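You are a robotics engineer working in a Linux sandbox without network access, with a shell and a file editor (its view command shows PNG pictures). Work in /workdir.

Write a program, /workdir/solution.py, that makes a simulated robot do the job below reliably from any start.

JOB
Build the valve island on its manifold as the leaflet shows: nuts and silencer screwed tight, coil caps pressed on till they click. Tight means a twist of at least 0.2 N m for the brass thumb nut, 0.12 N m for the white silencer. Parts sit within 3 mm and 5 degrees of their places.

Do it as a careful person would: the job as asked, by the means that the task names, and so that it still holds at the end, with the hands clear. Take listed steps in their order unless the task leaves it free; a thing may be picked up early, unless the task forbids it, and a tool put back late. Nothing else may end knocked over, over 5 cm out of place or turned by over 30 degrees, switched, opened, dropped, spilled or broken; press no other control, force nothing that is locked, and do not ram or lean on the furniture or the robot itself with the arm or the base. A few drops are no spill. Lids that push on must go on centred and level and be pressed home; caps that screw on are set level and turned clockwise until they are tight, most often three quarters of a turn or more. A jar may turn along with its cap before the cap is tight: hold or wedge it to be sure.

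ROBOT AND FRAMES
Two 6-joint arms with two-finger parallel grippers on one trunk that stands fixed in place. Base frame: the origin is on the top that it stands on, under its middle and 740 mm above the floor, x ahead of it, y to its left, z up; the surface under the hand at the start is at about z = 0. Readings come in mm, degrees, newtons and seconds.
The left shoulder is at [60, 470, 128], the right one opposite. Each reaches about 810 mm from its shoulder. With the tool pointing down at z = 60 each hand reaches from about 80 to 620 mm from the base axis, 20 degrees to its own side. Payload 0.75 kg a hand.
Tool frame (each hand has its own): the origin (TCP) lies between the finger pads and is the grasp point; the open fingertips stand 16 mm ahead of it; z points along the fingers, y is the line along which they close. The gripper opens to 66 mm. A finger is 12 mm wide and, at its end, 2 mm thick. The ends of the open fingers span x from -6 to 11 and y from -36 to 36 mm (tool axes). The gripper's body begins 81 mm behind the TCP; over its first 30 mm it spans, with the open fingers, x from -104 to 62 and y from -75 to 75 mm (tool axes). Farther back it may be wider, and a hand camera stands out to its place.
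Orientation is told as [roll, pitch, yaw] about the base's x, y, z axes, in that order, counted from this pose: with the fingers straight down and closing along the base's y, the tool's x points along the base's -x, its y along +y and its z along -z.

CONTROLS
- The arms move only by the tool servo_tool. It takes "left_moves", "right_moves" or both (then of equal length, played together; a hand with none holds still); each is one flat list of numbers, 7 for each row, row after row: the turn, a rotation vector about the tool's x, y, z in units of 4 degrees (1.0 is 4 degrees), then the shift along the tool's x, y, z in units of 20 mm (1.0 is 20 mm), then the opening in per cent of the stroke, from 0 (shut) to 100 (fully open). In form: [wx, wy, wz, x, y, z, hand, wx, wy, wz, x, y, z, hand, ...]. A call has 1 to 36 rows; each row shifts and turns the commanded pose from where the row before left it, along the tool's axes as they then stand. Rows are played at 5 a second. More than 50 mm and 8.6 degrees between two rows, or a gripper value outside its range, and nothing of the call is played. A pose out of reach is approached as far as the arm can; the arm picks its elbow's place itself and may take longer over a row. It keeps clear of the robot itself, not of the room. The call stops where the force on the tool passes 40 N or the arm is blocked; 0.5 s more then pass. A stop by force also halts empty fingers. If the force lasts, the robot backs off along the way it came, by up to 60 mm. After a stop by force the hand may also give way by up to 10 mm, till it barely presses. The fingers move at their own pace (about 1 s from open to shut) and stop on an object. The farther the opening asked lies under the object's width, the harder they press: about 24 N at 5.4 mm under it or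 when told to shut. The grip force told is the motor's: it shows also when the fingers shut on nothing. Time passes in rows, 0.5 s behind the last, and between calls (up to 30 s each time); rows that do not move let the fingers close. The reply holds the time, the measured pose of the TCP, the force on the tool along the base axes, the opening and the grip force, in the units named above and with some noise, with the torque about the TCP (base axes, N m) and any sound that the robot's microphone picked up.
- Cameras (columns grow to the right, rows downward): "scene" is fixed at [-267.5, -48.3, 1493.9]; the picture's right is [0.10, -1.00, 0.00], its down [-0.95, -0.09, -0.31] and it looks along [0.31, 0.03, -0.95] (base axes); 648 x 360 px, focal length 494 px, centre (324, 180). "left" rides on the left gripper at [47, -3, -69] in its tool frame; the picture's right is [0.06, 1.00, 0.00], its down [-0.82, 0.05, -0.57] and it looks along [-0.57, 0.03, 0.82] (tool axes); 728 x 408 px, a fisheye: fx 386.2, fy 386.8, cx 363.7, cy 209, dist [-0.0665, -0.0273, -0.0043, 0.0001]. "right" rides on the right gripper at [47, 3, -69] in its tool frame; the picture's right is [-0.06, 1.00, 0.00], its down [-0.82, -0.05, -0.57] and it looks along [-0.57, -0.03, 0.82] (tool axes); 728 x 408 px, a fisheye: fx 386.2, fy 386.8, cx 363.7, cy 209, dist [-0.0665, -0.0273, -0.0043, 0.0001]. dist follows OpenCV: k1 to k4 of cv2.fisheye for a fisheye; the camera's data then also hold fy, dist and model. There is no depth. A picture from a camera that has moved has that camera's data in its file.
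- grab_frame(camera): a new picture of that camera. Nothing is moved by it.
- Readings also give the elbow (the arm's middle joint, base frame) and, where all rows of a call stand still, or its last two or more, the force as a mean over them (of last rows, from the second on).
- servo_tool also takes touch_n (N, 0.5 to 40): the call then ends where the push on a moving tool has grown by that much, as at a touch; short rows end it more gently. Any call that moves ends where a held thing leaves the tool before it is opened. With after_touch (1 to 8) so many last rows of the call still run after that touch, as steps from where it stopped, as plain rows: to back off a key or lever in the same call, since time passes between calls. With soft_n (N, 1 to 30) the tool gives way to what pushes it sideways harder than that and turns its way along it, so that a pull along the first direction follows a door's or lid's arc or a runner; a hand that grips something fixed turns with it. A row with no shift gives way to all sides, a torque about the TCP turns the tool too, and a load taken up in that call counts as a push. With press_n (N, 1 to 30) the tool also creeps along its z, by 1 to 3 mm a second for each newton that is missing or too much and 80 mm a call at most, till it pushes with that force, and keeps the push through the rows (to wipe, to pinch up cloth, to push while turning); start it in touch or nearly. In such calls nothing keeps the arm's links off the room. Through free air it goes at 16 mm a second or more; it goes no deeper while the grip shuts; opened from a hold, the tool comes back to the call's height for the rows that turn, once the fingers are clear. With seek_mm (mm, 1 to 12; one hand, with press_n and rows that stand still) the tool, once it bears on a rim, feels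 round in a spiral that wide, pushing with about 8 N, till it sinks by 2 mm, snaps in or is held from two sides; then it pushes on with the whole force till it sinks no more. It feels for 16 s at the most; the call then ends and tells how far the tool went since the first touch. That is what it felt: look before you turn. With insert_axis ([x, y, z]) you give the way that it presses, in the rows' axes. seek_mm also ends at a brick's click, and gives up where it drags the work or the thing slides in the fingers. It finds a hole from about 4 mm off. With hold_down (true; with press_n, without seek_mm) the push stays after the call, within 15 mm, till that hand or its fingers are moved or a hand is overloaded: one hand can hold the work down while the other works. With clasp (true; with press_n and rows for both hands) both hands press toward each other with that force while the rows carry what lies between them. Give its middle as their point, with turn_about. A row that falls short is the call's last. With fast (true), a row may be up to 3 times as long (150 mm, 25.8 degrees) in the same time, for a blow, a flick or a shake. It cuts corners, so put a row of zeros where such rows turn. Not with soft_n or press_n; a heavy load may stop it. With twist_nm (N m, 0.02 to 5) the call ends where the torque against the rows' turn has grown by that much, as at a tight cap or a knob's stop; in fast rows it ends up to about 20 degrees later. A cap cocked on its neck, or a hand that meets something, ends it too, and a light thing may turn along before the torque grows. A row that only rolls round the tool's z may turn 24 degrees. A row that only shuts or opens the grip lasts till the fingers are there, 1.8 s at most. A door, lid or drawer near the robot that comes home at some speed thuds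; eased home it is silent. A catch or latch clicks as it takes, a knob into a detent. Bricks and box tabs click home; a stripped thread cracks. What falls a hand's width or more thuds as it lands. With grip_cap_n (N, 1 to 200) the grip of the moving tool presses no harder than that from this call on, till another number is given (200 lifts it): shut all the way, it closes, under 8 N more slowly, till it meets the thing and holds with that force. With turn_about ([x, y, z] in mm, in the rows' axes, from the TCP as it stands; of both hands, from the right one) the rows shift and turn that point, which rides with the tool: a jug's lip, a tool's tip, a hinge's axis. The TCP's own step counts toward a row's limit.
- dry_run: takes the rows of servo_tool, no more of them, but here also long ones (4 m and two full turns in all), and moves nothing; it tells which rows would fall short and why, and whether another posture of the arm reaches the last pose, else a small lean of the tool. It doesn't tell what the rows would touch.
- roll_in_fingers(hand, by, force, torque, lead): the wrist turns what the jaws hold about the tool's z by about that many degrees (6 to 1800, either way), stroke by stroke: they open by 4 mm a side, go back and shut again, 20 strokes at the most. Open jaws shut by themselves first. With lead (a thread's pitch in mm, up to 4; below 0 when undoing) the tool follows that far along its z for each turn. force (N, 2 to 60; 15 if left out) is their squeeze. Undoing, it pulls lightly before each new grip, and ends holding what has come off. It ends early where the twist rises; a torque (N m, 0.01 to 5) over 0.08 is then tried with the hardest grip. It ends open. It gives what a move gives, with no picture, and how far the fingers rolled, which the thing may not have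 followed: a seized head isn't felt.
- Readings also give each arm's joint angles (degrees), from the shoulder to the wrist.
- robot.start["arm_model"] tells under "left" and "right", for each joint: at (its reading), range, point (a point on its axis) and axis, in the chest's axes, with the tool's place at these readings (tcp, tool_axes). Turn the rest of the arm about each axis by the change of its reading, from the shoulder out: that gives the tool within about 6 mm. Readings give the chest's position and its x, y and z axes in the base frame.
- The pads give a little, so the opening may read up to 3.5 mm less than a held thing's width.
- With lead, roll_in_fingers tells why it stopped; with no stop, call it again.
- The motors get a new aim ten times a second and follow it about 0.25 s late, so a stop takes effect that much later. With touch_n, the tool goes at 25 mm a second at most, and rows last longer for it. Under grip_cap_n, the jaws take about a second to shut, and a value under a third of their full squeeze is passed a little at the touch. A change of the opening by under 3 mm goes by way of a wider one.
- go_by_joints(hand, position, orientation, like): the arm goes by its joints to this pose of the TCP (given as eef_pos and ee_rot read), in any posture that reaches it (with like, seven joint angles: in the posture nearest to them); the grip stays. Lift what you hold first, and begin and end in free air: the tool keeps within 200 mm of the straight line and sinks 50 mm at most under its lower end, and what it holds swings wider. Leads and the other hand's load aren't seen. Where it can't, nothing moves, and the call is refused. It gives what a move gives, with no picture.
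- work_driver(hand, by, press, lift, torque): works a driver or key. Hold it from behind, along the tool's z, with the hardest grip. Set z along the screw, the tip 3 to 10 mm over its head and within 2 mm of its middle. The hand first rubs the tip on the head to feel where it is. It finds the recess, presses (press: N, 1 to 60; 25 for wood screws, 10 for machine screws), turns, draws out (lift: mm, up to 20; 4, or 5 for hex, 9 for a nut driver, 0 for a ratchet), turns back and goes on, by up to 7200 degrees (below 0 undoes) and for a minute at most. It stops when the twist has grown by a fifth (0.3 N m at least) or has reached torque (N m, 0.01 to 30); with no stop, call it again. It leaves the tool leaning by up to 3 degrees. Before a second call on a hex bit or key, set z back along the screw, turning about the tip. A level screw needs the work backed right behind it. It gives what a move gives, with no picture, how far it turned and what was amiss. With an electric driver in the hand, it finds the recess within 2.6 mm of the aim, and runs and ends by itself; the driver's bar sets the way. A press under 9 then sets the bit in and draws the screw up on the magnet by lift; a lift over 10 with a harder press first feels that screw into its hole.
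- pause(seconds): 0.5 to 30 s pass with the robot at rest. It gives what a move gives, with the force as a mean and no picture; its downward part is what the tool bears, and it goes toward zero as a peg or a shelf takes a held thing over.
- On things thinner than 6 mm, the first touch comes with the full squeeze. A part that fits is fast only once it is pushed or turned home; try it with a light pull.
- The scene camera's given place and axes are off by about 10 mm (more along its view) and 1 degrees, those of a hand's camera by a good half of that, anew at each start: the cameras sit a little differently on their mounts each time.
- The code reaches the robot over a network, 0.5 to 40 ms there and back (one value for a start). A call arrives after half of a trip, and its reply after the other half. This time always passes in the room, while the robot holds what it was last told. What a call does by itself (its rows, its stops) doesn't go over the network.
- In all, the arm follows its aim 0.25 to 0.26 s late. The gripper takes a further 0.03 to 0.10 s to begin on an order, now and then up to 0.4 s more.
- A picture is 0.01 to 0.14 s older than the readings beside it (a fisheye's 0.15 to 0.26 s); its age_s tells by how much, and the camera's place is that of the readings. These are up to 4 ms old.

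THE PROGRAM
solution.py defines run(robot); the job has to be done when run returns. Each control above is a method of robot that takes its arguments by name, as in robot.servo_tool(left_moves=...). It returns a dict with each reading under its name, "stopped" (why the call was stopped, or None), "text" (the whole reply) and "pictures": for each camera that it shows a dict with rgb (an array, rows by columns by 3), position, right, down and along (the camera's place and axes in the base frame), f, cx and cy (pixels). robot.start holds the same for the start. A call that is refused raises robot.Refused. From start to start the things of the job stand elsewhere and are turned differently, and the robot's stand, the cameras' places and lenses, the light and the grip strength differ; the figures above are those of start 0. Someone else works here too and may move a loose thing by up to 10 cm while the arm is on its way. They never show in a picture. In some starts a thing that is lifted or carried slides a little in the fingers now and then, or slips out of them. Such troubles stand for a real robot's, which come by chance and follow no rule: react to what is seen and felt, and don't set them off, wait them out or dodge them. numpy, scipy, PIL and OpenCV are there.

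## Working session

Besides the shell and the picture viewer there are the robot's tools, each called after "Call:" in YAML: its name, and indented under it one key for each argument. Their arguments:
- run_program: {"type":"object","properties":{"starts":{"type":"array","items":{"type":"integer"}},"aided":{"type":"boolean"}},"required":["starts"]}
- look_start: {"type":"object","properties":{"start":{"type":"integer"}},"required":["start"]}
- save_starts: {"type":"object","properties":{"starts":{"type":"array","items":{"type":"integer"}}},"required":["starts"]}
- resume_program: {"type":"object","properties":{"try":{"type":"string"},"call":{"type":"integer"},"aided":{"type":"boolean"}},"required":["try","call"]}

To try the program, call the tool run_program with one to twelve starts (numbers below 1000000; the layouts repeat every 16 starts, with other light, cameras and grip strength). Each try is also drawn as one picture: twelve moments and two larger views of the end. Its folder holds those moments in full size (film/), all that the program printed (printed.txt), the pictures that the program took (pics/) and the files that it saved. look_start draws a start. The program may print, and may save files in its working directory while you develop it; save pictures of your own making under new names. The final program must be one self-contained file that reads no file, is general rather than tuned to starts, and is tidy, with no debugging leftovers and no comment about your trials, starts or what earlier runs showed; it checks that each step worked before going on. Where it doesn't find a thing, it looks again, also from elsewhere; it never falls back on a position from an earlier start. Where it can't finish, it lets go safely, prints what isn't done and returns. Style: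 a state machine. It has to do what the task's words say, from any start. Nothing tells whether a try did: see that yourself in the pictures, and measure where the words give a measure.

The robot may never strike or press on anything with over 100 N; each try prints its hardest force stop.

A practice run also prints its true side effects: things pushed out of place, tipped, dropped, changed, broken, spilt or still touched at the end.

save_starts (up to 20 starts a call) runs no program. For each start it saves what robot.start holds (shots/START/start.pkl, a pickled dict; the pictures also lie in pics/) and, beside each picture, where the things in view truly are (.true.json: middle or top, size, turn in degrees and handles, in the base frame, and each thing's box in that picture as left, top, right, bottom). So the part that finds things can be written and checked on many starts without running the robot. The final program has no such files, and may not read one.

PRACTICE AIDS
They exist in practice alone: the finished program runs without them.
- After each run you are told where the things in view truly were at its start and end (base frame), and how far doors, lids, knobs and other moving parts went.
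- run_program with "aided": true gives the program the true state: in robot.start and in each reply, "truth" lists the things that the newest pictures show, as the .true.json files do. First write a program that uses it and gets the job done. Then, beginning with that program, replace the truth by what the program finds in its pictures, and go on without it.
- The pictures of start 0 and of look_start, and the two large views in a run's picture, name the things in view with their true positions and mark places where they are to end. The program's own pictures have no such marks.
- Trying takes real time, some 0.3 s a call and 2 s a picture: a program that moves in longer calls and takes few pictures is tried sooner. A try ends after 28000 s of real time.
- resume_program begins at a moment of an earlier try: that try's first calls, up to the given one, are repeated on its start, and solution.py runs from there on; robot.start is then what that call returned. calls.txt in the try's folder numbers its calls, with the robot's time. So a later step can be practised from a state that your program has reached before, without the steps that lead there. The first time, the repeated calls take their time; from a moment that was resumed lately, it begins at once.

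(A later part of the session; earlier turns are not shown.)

View /workdir/v/a.png

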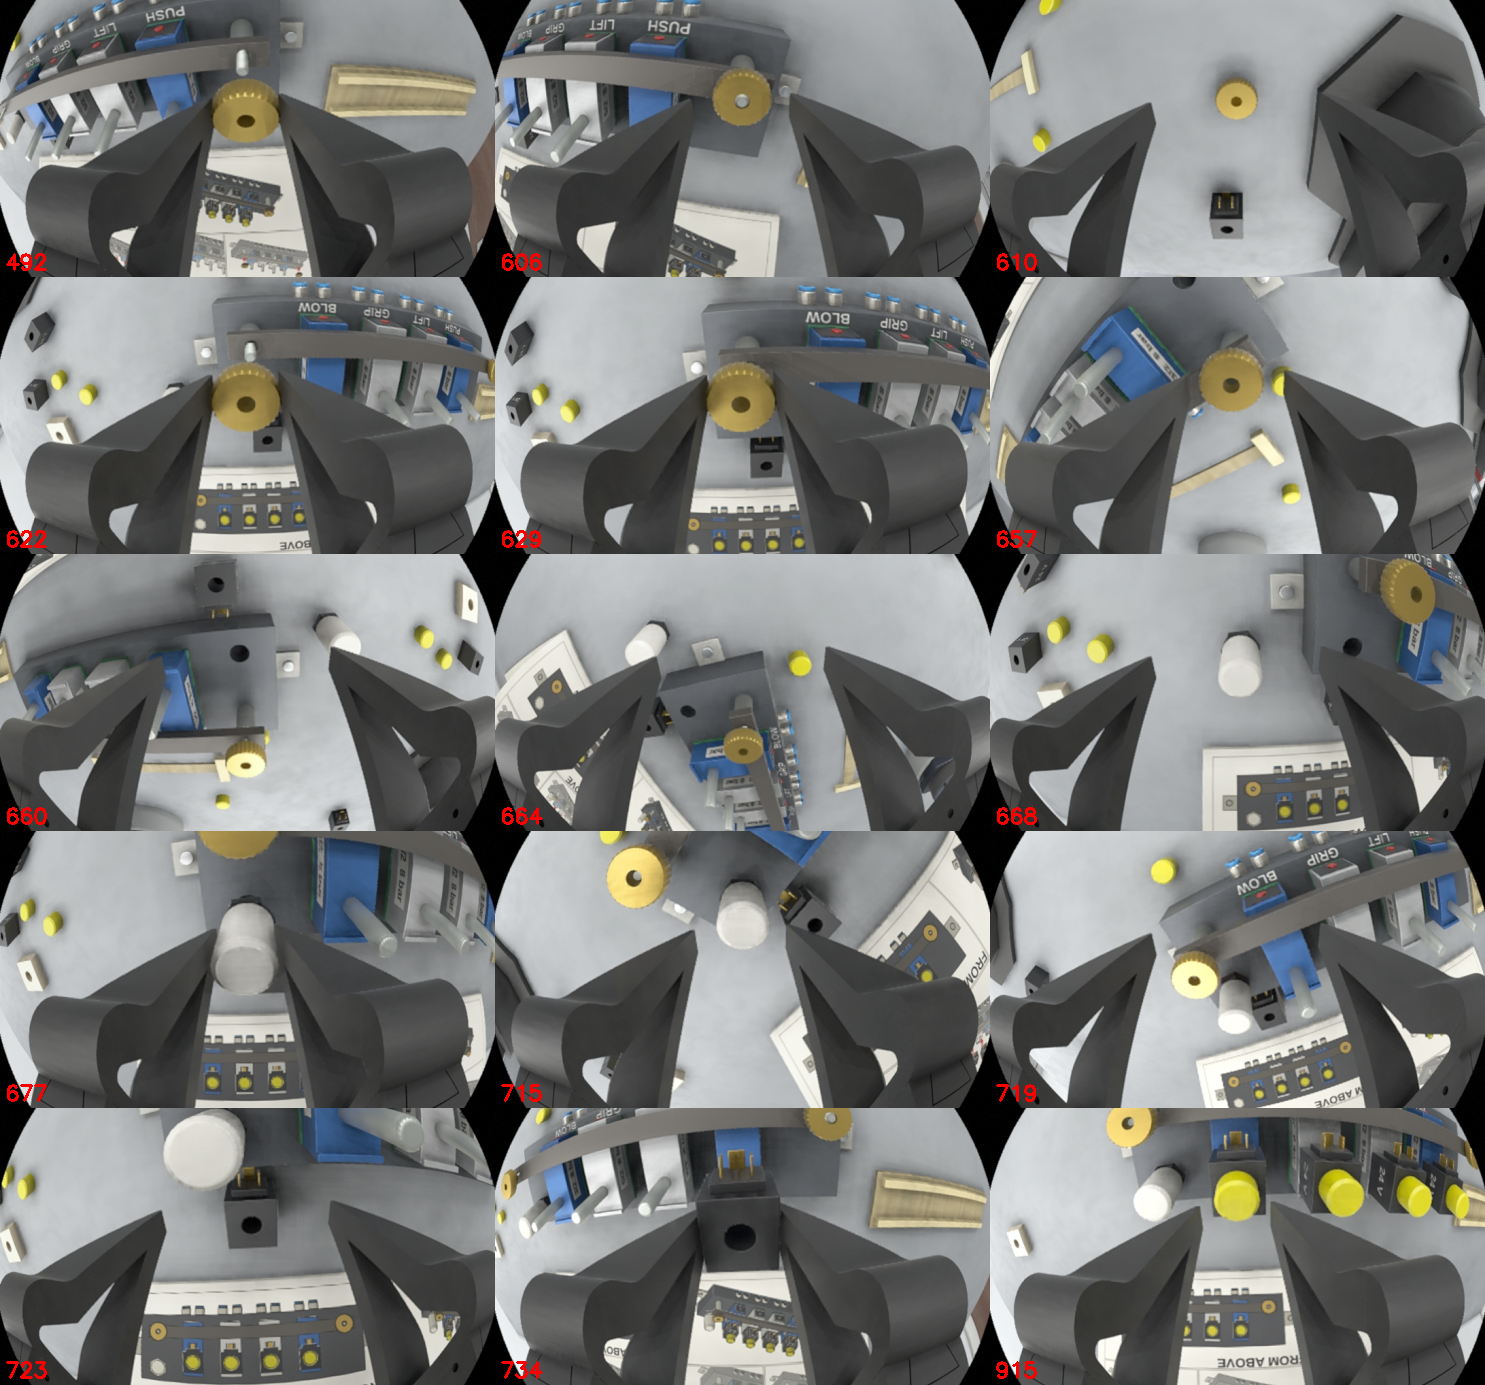

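```bash
cd /workdir; wc -l src/*.py; cat src/f_job.py
```

```text
   159 src/a_geometry.py
   381 src/b_shapes.py
   422 src/c_vision.py
   209 src/d_arm.py
   342 src/e_plan.py
   581 src/f_job.py
  2094 total
from e_plan import *


# -------------------------------------------------------------------------------------------------- the job

# Poses of the right tool in the base frame (x, y, z, yaw and pitch in degrees); the left one's are mirrored.
PARK = (270, -410, 270, 0, 10)
FINGER_VIEW = (250, -250, 220, 0, 25)
FIRST_VIEWS = [(300, -120, 240, 15, 10), (250, -70, 250, 0, 10), (240, -110, 290, 30, 10),
               (220, -140, 330, 10, 10), (330, -130, 230, 40, 0), (300, -220, 280, 80, 15)]
SURVEY_VIEWS = [(220, -140, 340, -90, 30), (300, -420, 300, -90, 30), (340, -380, 300, -30, 15),
                (300, -300, 300, 60, 15), (300, -300, 300, 120, 15), (240, -110, 290, 30, 10)]
AMPLE = 14.0


class Job:
    """The state machine: each state is a method that returns the next one."""

    PATIENCE = 60  # How many states one step of the leaflet may take.

    def __init__(self, robot):
        self.robot = robot
        self.arms = [Arm(robot, side) for side in SHOULDERS]
        self.steps, self.parts, self.fixed, self.bare = leaflet_steps(), [], {}, BareTable()
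        self.shunned, self.lost = {kind: [] for kind in KINDS}, set()
        self.arm, self.part, self.grasp, self.grip, self.spot, self.seat = None, None, None, None, None, None
        self.effort, self.rounds, self.calibrated = 0, 0, False

    def run(self, state):
        while state and self.effort < self.PATIENCE:
            self.effort += 1
            try:
                state = state()
            except Exception as trouble:  # Whatever it was, the hand must be freed safely.
                print(f"Trouble: {trouble}")
                state = self.recover
        self.finish()

    # -- moving and looking

    def things(self, *but):
        return [*self.fixed.items(), *((part.kind.shape, part.pose) for part in self.parts if part not in but)]

    def holds(self):
        return (self.grip is not None and self.arm.opening == 0
                and max(self.grasp.span - 4, 1) < self.arm.width < self.grasp.width + 4)

    def view_pose(self, arm, view):
        x, y, z, yaw, pitch = view
        sign = -1 if arm.side == "left" else 1
        return arm.calibration.base @ tool_pose((x, sign * y, z), sign * yaw * DEG, pitch * DEG)

    def use(self, arm):
        """Makes this the working arm, with the other one out of its way."""
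        if self.arm not in (None, arm):
            self.travel(self.view_pose(self.arm, PARK))
        self.arm = arm

    def travel(self, goal, opening=Arm.STROKE, floor=80):
        """Goes to the goal: low and slowly with a part, else over the floor and with the fingers set on the way."""
        arm = self.arm
        if not arm.aim_known:
            arm.name_aim()
        if self.grip is None:
            poses = route(arm, goal, hand_points(opening)[::2], self.things(), floor, step=30)
            arm.opening = min(arm.opening, opening)
            arm.follow(straight_way(arm.meant, poses[0], 15))
            arm.opening, rise = opening, []
        else:
            points = np.r_[hand_points(self.grasp.span)[::2], apply(inverse(self.grip), self.part.kind.points)]
            poses = route(arm, goal, points, self.things(self.part), floor=24, step=18)
            rise = straight_way(arm.meant, poses[0], 12)
        arm.follow(rise + poses[1:] + straight_way(poses[-1], goal, 15), learn=0.5)

    def hand_room(self, pose):
        """The room round the open hand at this pose, up to what is ample; below zero if the pose is out of reach."""
        return clearance(apply(pose, hand_points(Arm.STROKE)), self.things(), AMPLE) if self.arm.reaches(pose) else -1

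    def gaze(self, point, yaw, pitch, distance, low=0.2):
        """The tool's pose that has this point so far under the picture's middle; 0.2 is between the open fingers."""
        pose = tool_pose((0, 0, 0), yaw, pitch)
        return shift(*point - apply(pose @ self.arm.calibration.mount, (0, low * distance, distance))) @ pose

    def look_at(self, point, distance, yaws, pitches=(0, -15, 15, -30), low=0.2):
        """A list with a picture of the point, taken along the first of these yaws that the arm can manage."""
        for yaw, pitch, farther in itertools.product(yaws, pitches, (0, 50, -30)):
            pose = self.gaze(point, yaw, pitch * DEG, distance + farther, low)
            if self.hand_room(pose) == AMPLE and self.arm.headroom(pose) > 10:
                with suppress(Trouble):
                    self.travel(pose)
                    return [self.arm.look()]
        return []

    def look_across(self, pose):
        """Pictures of the whole bar from both its sides."""
        return [picture for side in (-90, 90) for picture in self.look_at(
            pose[:3, 3], 200, heading(pose) + (side + np.array([0, 25, -25, 50, -50])) * DEG, low=-0.25)]

    # -- getting to know the arms and the table

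    def calibrate(self):
        for arm in self.arms:
            self.use(arm)
            self.travel(self.view_pose(arm, PARK))
        for arm in self.arms:
            self.use(arm)
            self.fixed = {ROBOT: arm.calibration.base}
            self.find_fingers()
            self.find_world()
            self.travel(self.view_pose(arm, PARK))
            self.arm = None
        self.fixed[ROBOT], self.calibrated = self.arms[0].calibration.base, True
        return self.survey

    def find_fingers(self):
        arm = self.arm
        for view in (FINGER_VIEW, *SURVEY_VIEWS):
            self.travel(self.view_pose(arm, view))
            shots = []
            for opening in (23, Arm.STROKE):
                arm.grip(opening)
                arm.look()
                shots.append((arm.data, arm.width))
            if arm.calibration.see_fingers(shots):
                return
        raise Trouble(f"the {arm.side} camera does not show the fingers")

    def find_world(self):
        arm, calibration = self.arm, self.arm.calibration
        for view in FIRST_VIEWS:
            self.travel(self.view_pose(arm, view))
            picture = arm.look()
            found = find_manifold(picture)
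            if found.support > 0.68:
                break
        else:
            raise Trouble("the manifold was not found")
        calibration.see_manifold(arm.data, picture, found)
        self.fixed = {ROBOT: calibration.base, MANIFOLD: np.eye(4), LEAFLET: shift(x=120) @ LEAFLET_LEAN}
        sign = 1 if arm.side == "left" else -1
        for yaw, pitch, distance in ((70, 0, 225), (0, 5, 195), (-60, 10, 215), (20, -15, 200), (120, 15, 215)):
            for y in range(40, 140, 10):
                pose = self.gaze(np.array([0, sign * y, DECK]), -sign * yaw * DEG, pitch * DEG, distance)
                if arm.reaches(shift(z=15) @ pose) and self.hand_room(pose) == AMPLE:
                    self.travel(pose)
                    self.see_manifold(arm.look())
                    break
        if len(calibration.sightings) < 4:
            raise Trouble(f"the {arm.side} arm could not be calibrated")

    def see_manifold(self, picture):
        views, offsets = [(picture, MANIFOLD)], steps(20, 2)
        start = scan(views, [turn(2, yaw * DEG) for yaw in steps(4, 2)], grid(offsets, offsets, [0]), 2, every=3)[0][1]
        found = fit(views, start, spread(3, 15), reaches=(12, 10, 8, 6, 4, 3, 2, 2))
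        if found.support > 0.65:
            self.arm.calibration.see_manifold(self.arm.data, picture, found)

    def look_around(self):
        """Pictures of the whole table, each time from other places."""
        pictures, aside = [], np.array([25, -20, -15, 20, 0]) * (0, 1, -1)[self.rounds % 3]
        self.rounds += 1
        for arm in sorted(self.arms, key=lambda arm: arm is not self.arm):
            self.use(arm)
            shots = []
            for view in SURVEY_VIEWS:
                if arm.reaches(self.view_pose(arm, view + aside)):
                    self.travel(self.view_pose(arm, view + aside))
                    shots.append(arm.look())
            table = grid(np.arange(-400, 130, 20), steps(560, 20), [0])
            arm.calibration.grey = np.median(np.concatenate(
                [colours[seen] * shot.grey for shot in shots for colours, seen in [shot.colours(table)]]), axis=0)
            for shot in shots:
                shot.grey = arm.calibration.grey
                self.bare.add(shot)
            pictures += shots
        return pictures

    def missing(self, kind):
        return kind.count - sum(part.kind is kind for part in self.parts)

    def survey(self):
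        """Looks over the table for the parts that are not known, and once more for those that did not show."""
        pictures = []
        for least in (0.55, 0.42):
            pictures += self.look_around()
            self.fixed[LEAFLET] = find_leaflet(pictures)
            for kind in filter(self.missing, KINDS):
                if kind in self.lost:
                    self.parts += find_fallen(pictures, kind, self.things())
                self.parts += find_parts(pictures, kind, self.missing(kind), self.things(), least, self.shunned[kind])
            if not any(map(self.missing, KINDS)):
                break
        self.fixed[BAR_REST] = find_bar_rest(pictures)
        for kind in filter(self.missing, KINDS):
            self.shunned[kind].clear()
        return self.choose

    # -- one part after another

    def choose(self):
        """Picks the part for the next step and a way to take it; it goes by way of the table if it must."""
        if not self.steps:
            return None
        kind, seat = self.steps[0]
        candidates = [part for part in self.parts if part.kind is kind and not part.mounted]
        if not candidates:
            self.lost.add(kind)
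            self.effort += 10
            return self.survey
        for grasp in self.options(candidates, seat):
            direct = grasp.part.kind is kind and fits_directly(grasp, seat, self.things(grasp.part))
            spot = None if direct else self.relay_spot(grasp)
            if direct or spot is not None:
                self.part, self.grasp, self.spot, self.seat = grasp.part, grasp, spot, None
                return self.approach
        self.part = candidates[self.effort % len(candidates)]
        self.effort += 6
        raise Trouble(f"no {kind.name} can be taken")

    def options(self, candidates, seat):
        """The grasps to try: on a dropped part first, plain ones before awkward ones, last on a part in the way."""
        def worth(grasp):
            longer = 20 * detour(grasp, seat, self.things(grasp.part)) + apart(grasp.part.pose, seat) / 200
            return grasp.score - longer + 3 * (grasp.part is self.part)

        for dropped, (awkward, margin) in itertools.product((True, False), ((False, 7), (True, 7), (True, 3))):
            found = [grasp for part in candidates if part.dropped == dropped
                     for grasp in grasps(self.arms, part, self.things(part), awkward=awkward)]
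            found.sort(key=worth, reverse=True)
            yield from itertools.islice((grasp for grasp in found if grasp.arm.admits(grasp.tool, margin)), 6)
        for part, other in itertools.product(candidates, self.parts):
            if not other.mounted and other.kind is not part.kind and apart(part.pose, other.pose) < 200:
                without_other = grasps(self.arms, part, self.things(part, other))
                if len(without_other) > len(grasps(self.arms, part, self.things(part))):
                    yield from grasps(self.arms, other, self.things(other))[:4]

    def relay_spot(self, grasp):
        """A pose in which the arm can lay the part down, and from which there is a shorter way to its seat."""
        kind, things = grasp.part.kind, self.things(grasp.part)
        seat = next(seat for each, seat in self.steps if each is kind)
        now = max(1, detour(grasp, seat, things))
        taker = min(self.arms, key=lambda arm: arm.radius(seat[:3, 3])) if now == 1 else grasp.arm
        spots = drag_spots(grasp, things) if grasp.drags else table_spots(grasp, taker, seat, things, self.bare)
        if kind is BAR and not grasp.drags:
            spots = itertools.chain(rest_spots(grasp, self.fixed[BAR_REST], things), spots)
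        for pose in itertools.islice(spots, 60 if now == 1 else 12):
            onward = grasps(self.arms if kind is BAR else [taker], Part(kind, pose), things, ())
            if any(each.score > 2.5 - now and detour(each, seat, things) < now for each in onward):
                return pose
        return None

    def approach(self):
        """Looks at the part and its neighbours from just above."""
        part, grasp, kind = self.part, self.grasp, self.part.kind
        self.use(grasp.arm)
        tool, pictures = grasp.tool, self.look_across(part.pose) if kind is BAR else []
        part.tried.append(tool)
        views = (shift(z=15) @ tool @ shift(x=back, z=-lift) for lift in range(30, 150, 10) for back in (20, 10, 0))
        goal = max(views, key=self.hand_room)
        if self.hand_room(goal) > 3:
            self.travel(goal)
            pictures.append(self.arm.look())
        else:
            yaws = lean_and_yaw(tool)[1] + np.array([0, 50, -50, 100, -100]) * DEG
            pictures += self.look_at(part.pose[:3, 3], 170, yaws)
        if not pictures:
            raise Trouble(f"there is no view of the {kind.name}")
        found = identify(pictures, kind, part.pose, self.things(part))
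        if found.support > 0.5:
            part.pose = found.pose
        elif not part.confirmed:
            return self.search
        part.confirmed = False
        for other in self.parts:
            if other is not part and not other.mounted and other.kind is not BAR and apart(other.pose, part.pose) < 70:
                found = examine(pictures, other.kind, other.pose, self.things(other))
                other.pose = found.pose if found.support > 0.65 and found.points > 60 else other.pose
        self.bare.add(pictures[-1])
        new = grasp.tool
        if (apart(new, tool) < 15 and new[:3, 0] @ tool[:3, 0] > np.cos(15 * DEG) and self.arm.reaches(new)
                and grasp.room(self.things(part))[0] > 0.8):
            return self.pick
        part.tried.pop()
        return self.choose

    def pick(self):
        arm, part, kind = self.arm, self.part, self.part.kind
        tool = self.grasp.tool
        over = shift(z=self.grasp.depth + 5) @ tool
        arm.state_aim()
        self.travel(shift(z=13) @ over, self.grasp.room(self.things(part))[1], floor=0)
        arm.land(over, 1.2, tries=3)
        with suppress(FellShort):
            arm.sink(tool)
        if arm.pose[2, 3] - tool[2, 3] > 7:
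            part.dropped = True
            raise Trouble(f"the fingers cannot get down beside the {kind.name}")
        arm.grip(0, rows=4, aim=arm.relaxed(), grip_cap_n=200)
        # The fingers centre and straighten the part; only its place along and up them is left as it was.
        off = to_vector(inverse(arm.pose) @ part.pose @ self.grasp.grip) * (0, 1, 0, 1, 0, 1)
        self.grip = self.grasp.grip @ inverse(from_vector(off))
        if not self.holds():
            raise Trouble(f"the fingers missed the {kind.name}")
        part.tried.clear()
        if self.grasp.drags:
            return self.drag
        arm.lift(25)
        return self.mount if self.spot is None else self.put_down

    def see_held(self, picture):
        """Finds how the part sits in the fingers, where it may have slid or tipped."""
        if not self.holds():
            raise Trouble(f"the {self.part.kind.name} has left the fingers")
        kind, tool = self.part.kind, picture.pose @ inverse(self.arm.calibration.mount)
        views, pose, pads = [(picture, kind.shape)], tool @ inverse(self.grip), tool @ shift(4, 0, 12)
        tipped = [pads @ turn(1, angle * DEG) @ inverse(pads) @ pose for angle in steps(10, 2 if kind is BAR else 5)]
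        starts = scan(views, tipped, grid(steps(7, 0.7), [0], steps(7, 0.7)) @ tool[:3, :3].T, 2.5, every=3)
        fits = [fit(views, start, spread(0.6, 1.5)) for start in (pose, starts[0][1], starts[1][1])]
        found = max(fits, key=lambda each: each.support + 0.06 * (each is fits[0]))
        self.grip = inverse(found.pose) @ tool
        return found

    def see_island(self, picture, others):
        island = Group([(MANIFOLD, np.eye(4))] + [(part.kind.shape, part.pose) for part in self.parts if part.mounted])
        near = fit([(picture, island)], np.eye(4), spread(0.1, (0.6, 0.6, 0.3)), others, reaches=(5, 4, 3, 2, 2))
        far = fit([(picture, island)], np.eye(4), spread(0.3, 3), others, reaches=(14, 12, 10, 8, 6, 4, 3, 2, 2))
        return far if far.support > near.support + 0.06 else near

    def let_go(self):
        arm = self.arm
        self.part.pose, self.grip = standing(arm.pose @ inverse(self.grip)), None
        arm.play([arm.relaxed()])
        arm.grip(arm.width + 9)

    def back_off(self):
        self.arm.lift(self.grasp.depth + 12)

    def drag(self):
        """Lifts the bar's end a little and draws it to where the middle is free."""
        for pose, height in ((standing(self.part.pose), 6), (self.spot, 6), (self.spot, 0)):
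            self.arm.glide(shift(z=height) @ pose @ self.grip, 4)
        self.let_go()
        self.back_off()
        return self.search

    def put_down(self):
        arm = self.arm
        self.travel(shift(z=25) @ self.spot @ self.grip)
        self.see_held(arm.look())
        arm.glide(shift(z=-1.5) @ self.spot @ self.grip, 4)
        self.let_go()
        self.part.pose[2, 3] = self.spot[2, 3]
        self.back_off()
        return self.search if self.part.dropped else self.choose

    def aim_at_seat(self):
        """Looks at the held part and the island; returns the tool's pose that puts the part on its seat."""
        picture = self.arm.look()
        held = self.see_held(picture)
        return self.see_island(picture, [(self.part.kind.shape, held.pose)]).pose @ self.seat @ self.grip

    def lower(self, goal):
        """Lowers the held part to the goal in stages, till it bears on something."""
        arm = self.arm
        for height in [*np.arange(arm.meant[2, 3] - goal[2, 3] - 7, 0, -8), -2]:
            arm.glide(shift(z=height) @ goal, 3.6)
            if arm.pose[2, 3] - goal[2, 3] - height > 3.5:
                return

    def mount(self):
        """Lowers the held part onto its seat, and feels for the way in where it meets a rim."""
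        arm, part, kind = self.arm, self.part, self.part.kind
        self.seat = best_seat(arm, kind, self.grip, self.steps[0][1], self.things(part))[1]
        self.travel(shift(z=kind.entry + 15) @ self.seat @ self.grip)
        arm.sounds = ""

        def stuck():
            return arm.pose[2, 3] - goal[2, 3] > kind.short + 2.5

        for _ in range(3):
            goal = self.aim_at_seat()
            arm.land(shift(z=kind.entry + 2.5) @ goal, 0.7)
            self.lower(goal)
            if stuck():
                goal = self.aim_at_seat()
            if stuck() and apart(arm.pose, goal) < 3 and arm.seek() and stuck():
                self.lower(shift(*(arm.pose - goal)[:2, 3]) @ goal)
            if not stuck():
                break
            arm.lift(goal[2, 3] + kind.entry + 12 - arm.meant[2, 3])
        else:
            raise Trouble(f"the {kind.name} does not go on")
        part.fast = kind is CAP and self.push_home(12)
        self.let_go()
        if kind.twist:
            return self.screw
        self.back_off()
        return self.check

    def push_home(self, force):
        """Pushes down step by step, up to that force; tells whether the cap has clicked."""
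        arm = self.arm
        for _ in range(6):
            if "snap" not in arm.sounds and arm.push < force:
                arm.glide(shift(z=-4) @ arm.meant, 2)
        return "snap" in arm.sounds

    def take_for_turning(self, angle):
        """Takes the round part on its seat anew, upright and with the last joint at this angle."""
        arm, kind = self.arm, self.part.kind
        pose = turning_pose(arm, kind, shift(z=2) @ self.seat) @ turn(2, angle) @ shift(x=-1.5)
        arm.grip(kind.width + 12)
        if np.linalg.norm((arm.meant - pose)[:3, 3]) > 4 or tilt(arm.meant @ DOWN) > 2 * DEG:
            arm.glide(shift(z=4) @ pose @ turn(2, arm.goal[5] - angle), 3)
        arm.roll_to(angle)
        if apart(arm.pose, pose) > 1.5 or abs(arm.pose[2, 3] - pose[2, 3]) > 2.2:
            arm.land(pose, 1.3, tries=2)
        arm.grip(0, grip_cap_n=kind.squeeze)
        if abs(arm.width - kind.width) > 4:
            raise Trouble(f"the fingers missed the {kind.name}")

    def screw(self):
        """Turns the part down stroke by stroke, till the twist rises."""
        self.effort += 2
        with suppress(Seated):
            for _ in range(18):
                self.take_for_turning(-145 * DEG)
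                self.arm.roll_to(125 * DEG, step=12 * DEG, twist_nm=0.1)
                if self.arm.twist > 0.14:
                    break
            else:
                return self.reverse
        return self.tighten

    def tighten(self):
        """Turns on by small steps, till the wrist feels well over the twist that makes the part tight."""
        arm, kind, twist = self.arm, self.part.kind, 0.0
        ample = 1.25 * kind.twist + 0.07
        for _ in range(3):
            self.take_for_turning(np.clip(arm.goal[5], -145 * DEG, 90 * DEG))
            start, last = arm.pose, arm.goal[5] + 50 * DEG
            while twist < ample and arm.goal[5] < last and apart(arm.pose, start) < 4.5:
                arm.roll_to(arm.goal[5] + 3.5 * DEG)
                twist = max(twist, arm.twist)
            if not 0.14 < twist < ample:
                break
        arm.grip(kind.width + 12)
        if twist < kind.twist + 0.05:
            return self.screw
        self.part.fast = True
        self.back_off()
        return self.check

    def press(self):
        """Pushes on a cap's top with the shut fingers."""
        arm = self.arm
        top = shift(*self.seat[:3, 3] + CAP.top * UP - arm.meant[:3, 3]) @ arm.meant @ shift(*-TIPS)
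        arm.glide(shift(z=14) @ top)
        arm.grip(0, grip_cap_n=200)
        arm.land(shift(z=8) @ top, 1.0)
        arm.glide(shift(z=-3) @ top, 2)
        self.part.fast = self.push_home(18) or arm.push > 15
        arm.lift(22)
        arm.grip(CAP.width + 8)
        return self.check

    def see_seated(self, pictures):
        """The part's pose on the island if the pictures together show it over its seat, else None."""
        kind, seat, others = self.part.kind, self.seat, self.things(self.part)
        views = [(picture, kind.shape) for picture in pictures]
        start = scan(views, [seat], grid(steps(3, 0.75), steps(3, 0.75), steps(8, 0.75)), 2, others)[0][1]
        fits = [fit(views, pose, spread(1, 1), others) for pose in (seat, start)]
        found = max(fits, key=lambda each: each.support + 0.05 * (each is fits[0]))
        off = to_vector(inverse(seat) @ found.pose)
        low_enough = abs(off[5]) < 2.4 or (kind.twist or kind is CAP) and not self.part.fast
        centred = np.hypot(*off[3:5]) < 2.4 and np.linalg.norm(off[:3]) < 4 * DEG
        return found.pose if found.support > 0.47 and centred and low_enough else None

    def check(self):
        """Looks whether the part sits on its seat; in doubt, or after a drop, also from other sides."""
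        part, kind, seat = self.part, self.part.kind, self.seat
        pictures, yaw, top = [], heading(self.arm.meant @ DOWN), apply(seat, kind.top * UP)
        for swings in ((), (30, -30, 0), (-70, 70, -45, 45)):
            for picture in self.look_at(top, 170, yaw + np.array(swings) * DEG) if swings else [self.arm.look()]:
                picture.pose = inverse(self.see_island(picture, [(kind.shape, seat)]).pose) @ picture.pose
                pictures.append(picture)
            pose = self.see_seated(pictures)
            if pose is not None and (swings or not part.dropped):
                break
        if pose is None and not part.fast:
            print(f"The {kind.name} does not sit on its seat.")
            part.dropped = True
            return self.search
        if not part.fast and (kind.twist or kind is CAP):
            part.pose = pose
            self.travel(shift(z=30) @ turning_pose(self.arm, kind, seat), kind.width + 12, floor=0)
            return self.screw if kind.twist else self.press
        part.pose = seat if pose is None else shift(*pose[:2, 3], seat[2, 3]) @ turn(2, heading(pose))
        part.mounted = True
        self.steps.pop(0)
        self.part, self.seat, self.effort = None, None, 0
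        return self.choose

    # -- when something has gone wrong

    def search(self):
        """Looks from four sides round the place where the part was last, and again from nearer if it has fallen far."""
        part, kind, self.seat = self.part, self.part.kind, None
        place, scale = apply(part.pose, kind.middle * UP), 0.75 if part.confirmed else 1
        self.use(min(self.arms, key=lambda arm: arm.radius(place)))
        line = np.arctan2(*(place - self.arm.shoulder)[1::-1])
        pictures = self.look_across(part.pose) if kind is BAR else []
        for swing, pitch, distance in ((-85, 0, 220), (85, 0, 220), (40, 25, 290), (-30, 25, 290)):
            yaws, pitches = line + swing * DEG * np.array([1, 0.6, 0.3]), pitch + np.array([0, -15, 15, -30])
            pictures += self.look_at(place, scale * distance, yaws, pitches, low=-0.1)
        self.parts.remove(part)
        if part.dropped:
            again = find_fallen(pictures, kind, self.things(), part.pose)
        elif (found := identify(pictures, kind, part.pose, self.things())).support > 0.55:
            again = [Part(kind, found.pose)]
        else:
            again = find_parts(pictures, kind, 1, self.things(), 0.55, near=part.pose)
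        if not again or len(part.tried) > 4:
            self.shunned[kind].append(part.pose)
            self.lost |= {kind} if part.dropped else set()
            self.part, self.effort = None, self.effort + 5
            return self.survey
        part.pose, part.confirmed = again[0].pose, True
        self.parts.append(part)
        fell_far = part.dropped and np.linalg.norm(apply(part.pose, kind.middle * UP) - place) > 30
        return self.search if fell_far else self.choose

    def reverse(self):
        """A part that spins without ever taking the thread is upside down; it is taken off to be turned over."""
        part, kind = self.part, self.part.kind
        print(f"The {kind.name} does not take the thread.")
        self.arm.grip(kind.width + 12)
        self.back_off()
        part.pose, self.seat = self.seat @ about(kind.top / 2 * UP, DOWN), None
        part.dropped = part.confirmed = True
        return self.choose

    def recover(self):
        """Frees the hand after a trouble, and takes up the work from what can be seen."""
        arm, part = self.arm, self.part
        if self.grip is not None or self.seat is not None:
            part.dropped = True
        if self.holds():
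            arm.lift(part.kind.entry + 15 if self.seat is not None else 10)
            spot = self.relay_spot(self.grasp)
            self.spot, self.seat = part.pose if spot is None else spot, None
            return self.put_down
        if self.grip is not None:
            last, self.grip = arm.pose @ inverse(self.grip), None
            over_seat = self.seat is not None and apart(last, self.seat) < 5
            part.pose = level(last) if over_seat else shift(z=-last[2, 3]) @ level(last)
        arm.grip(max(arm.width + 8, arm.opening))
        with suppress(FellShort):
            arm.lift(np.clip(200 - arm.pose[2, 3], 0, 40))
        if not self.calibrated:
            self.effort += 15
            return self.calibrate
        if part is None:
            return self.survey
        return self.check if self.seat is not None and apart(part.pose, self.seat) < 5 else self.search

    def finish(self):
        """Lets go of what is still held, parks the arms and tells what is left."""
        try:
            if self.holds():
                self.recover()()
            self.travel(self.view_pose(self.arm, PARK))
        except (Trouble, self.robot.Refused) as trouble:
            print(f"Trouble: {trouble}")
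        left = ", ".join(kind.name for kind, _ in self.steps)
        print(f"Not done: {left}" if left else "The valve island is built.")


def run(robot):
    job = Job(robot)
    job.run(job.calibrate)
```

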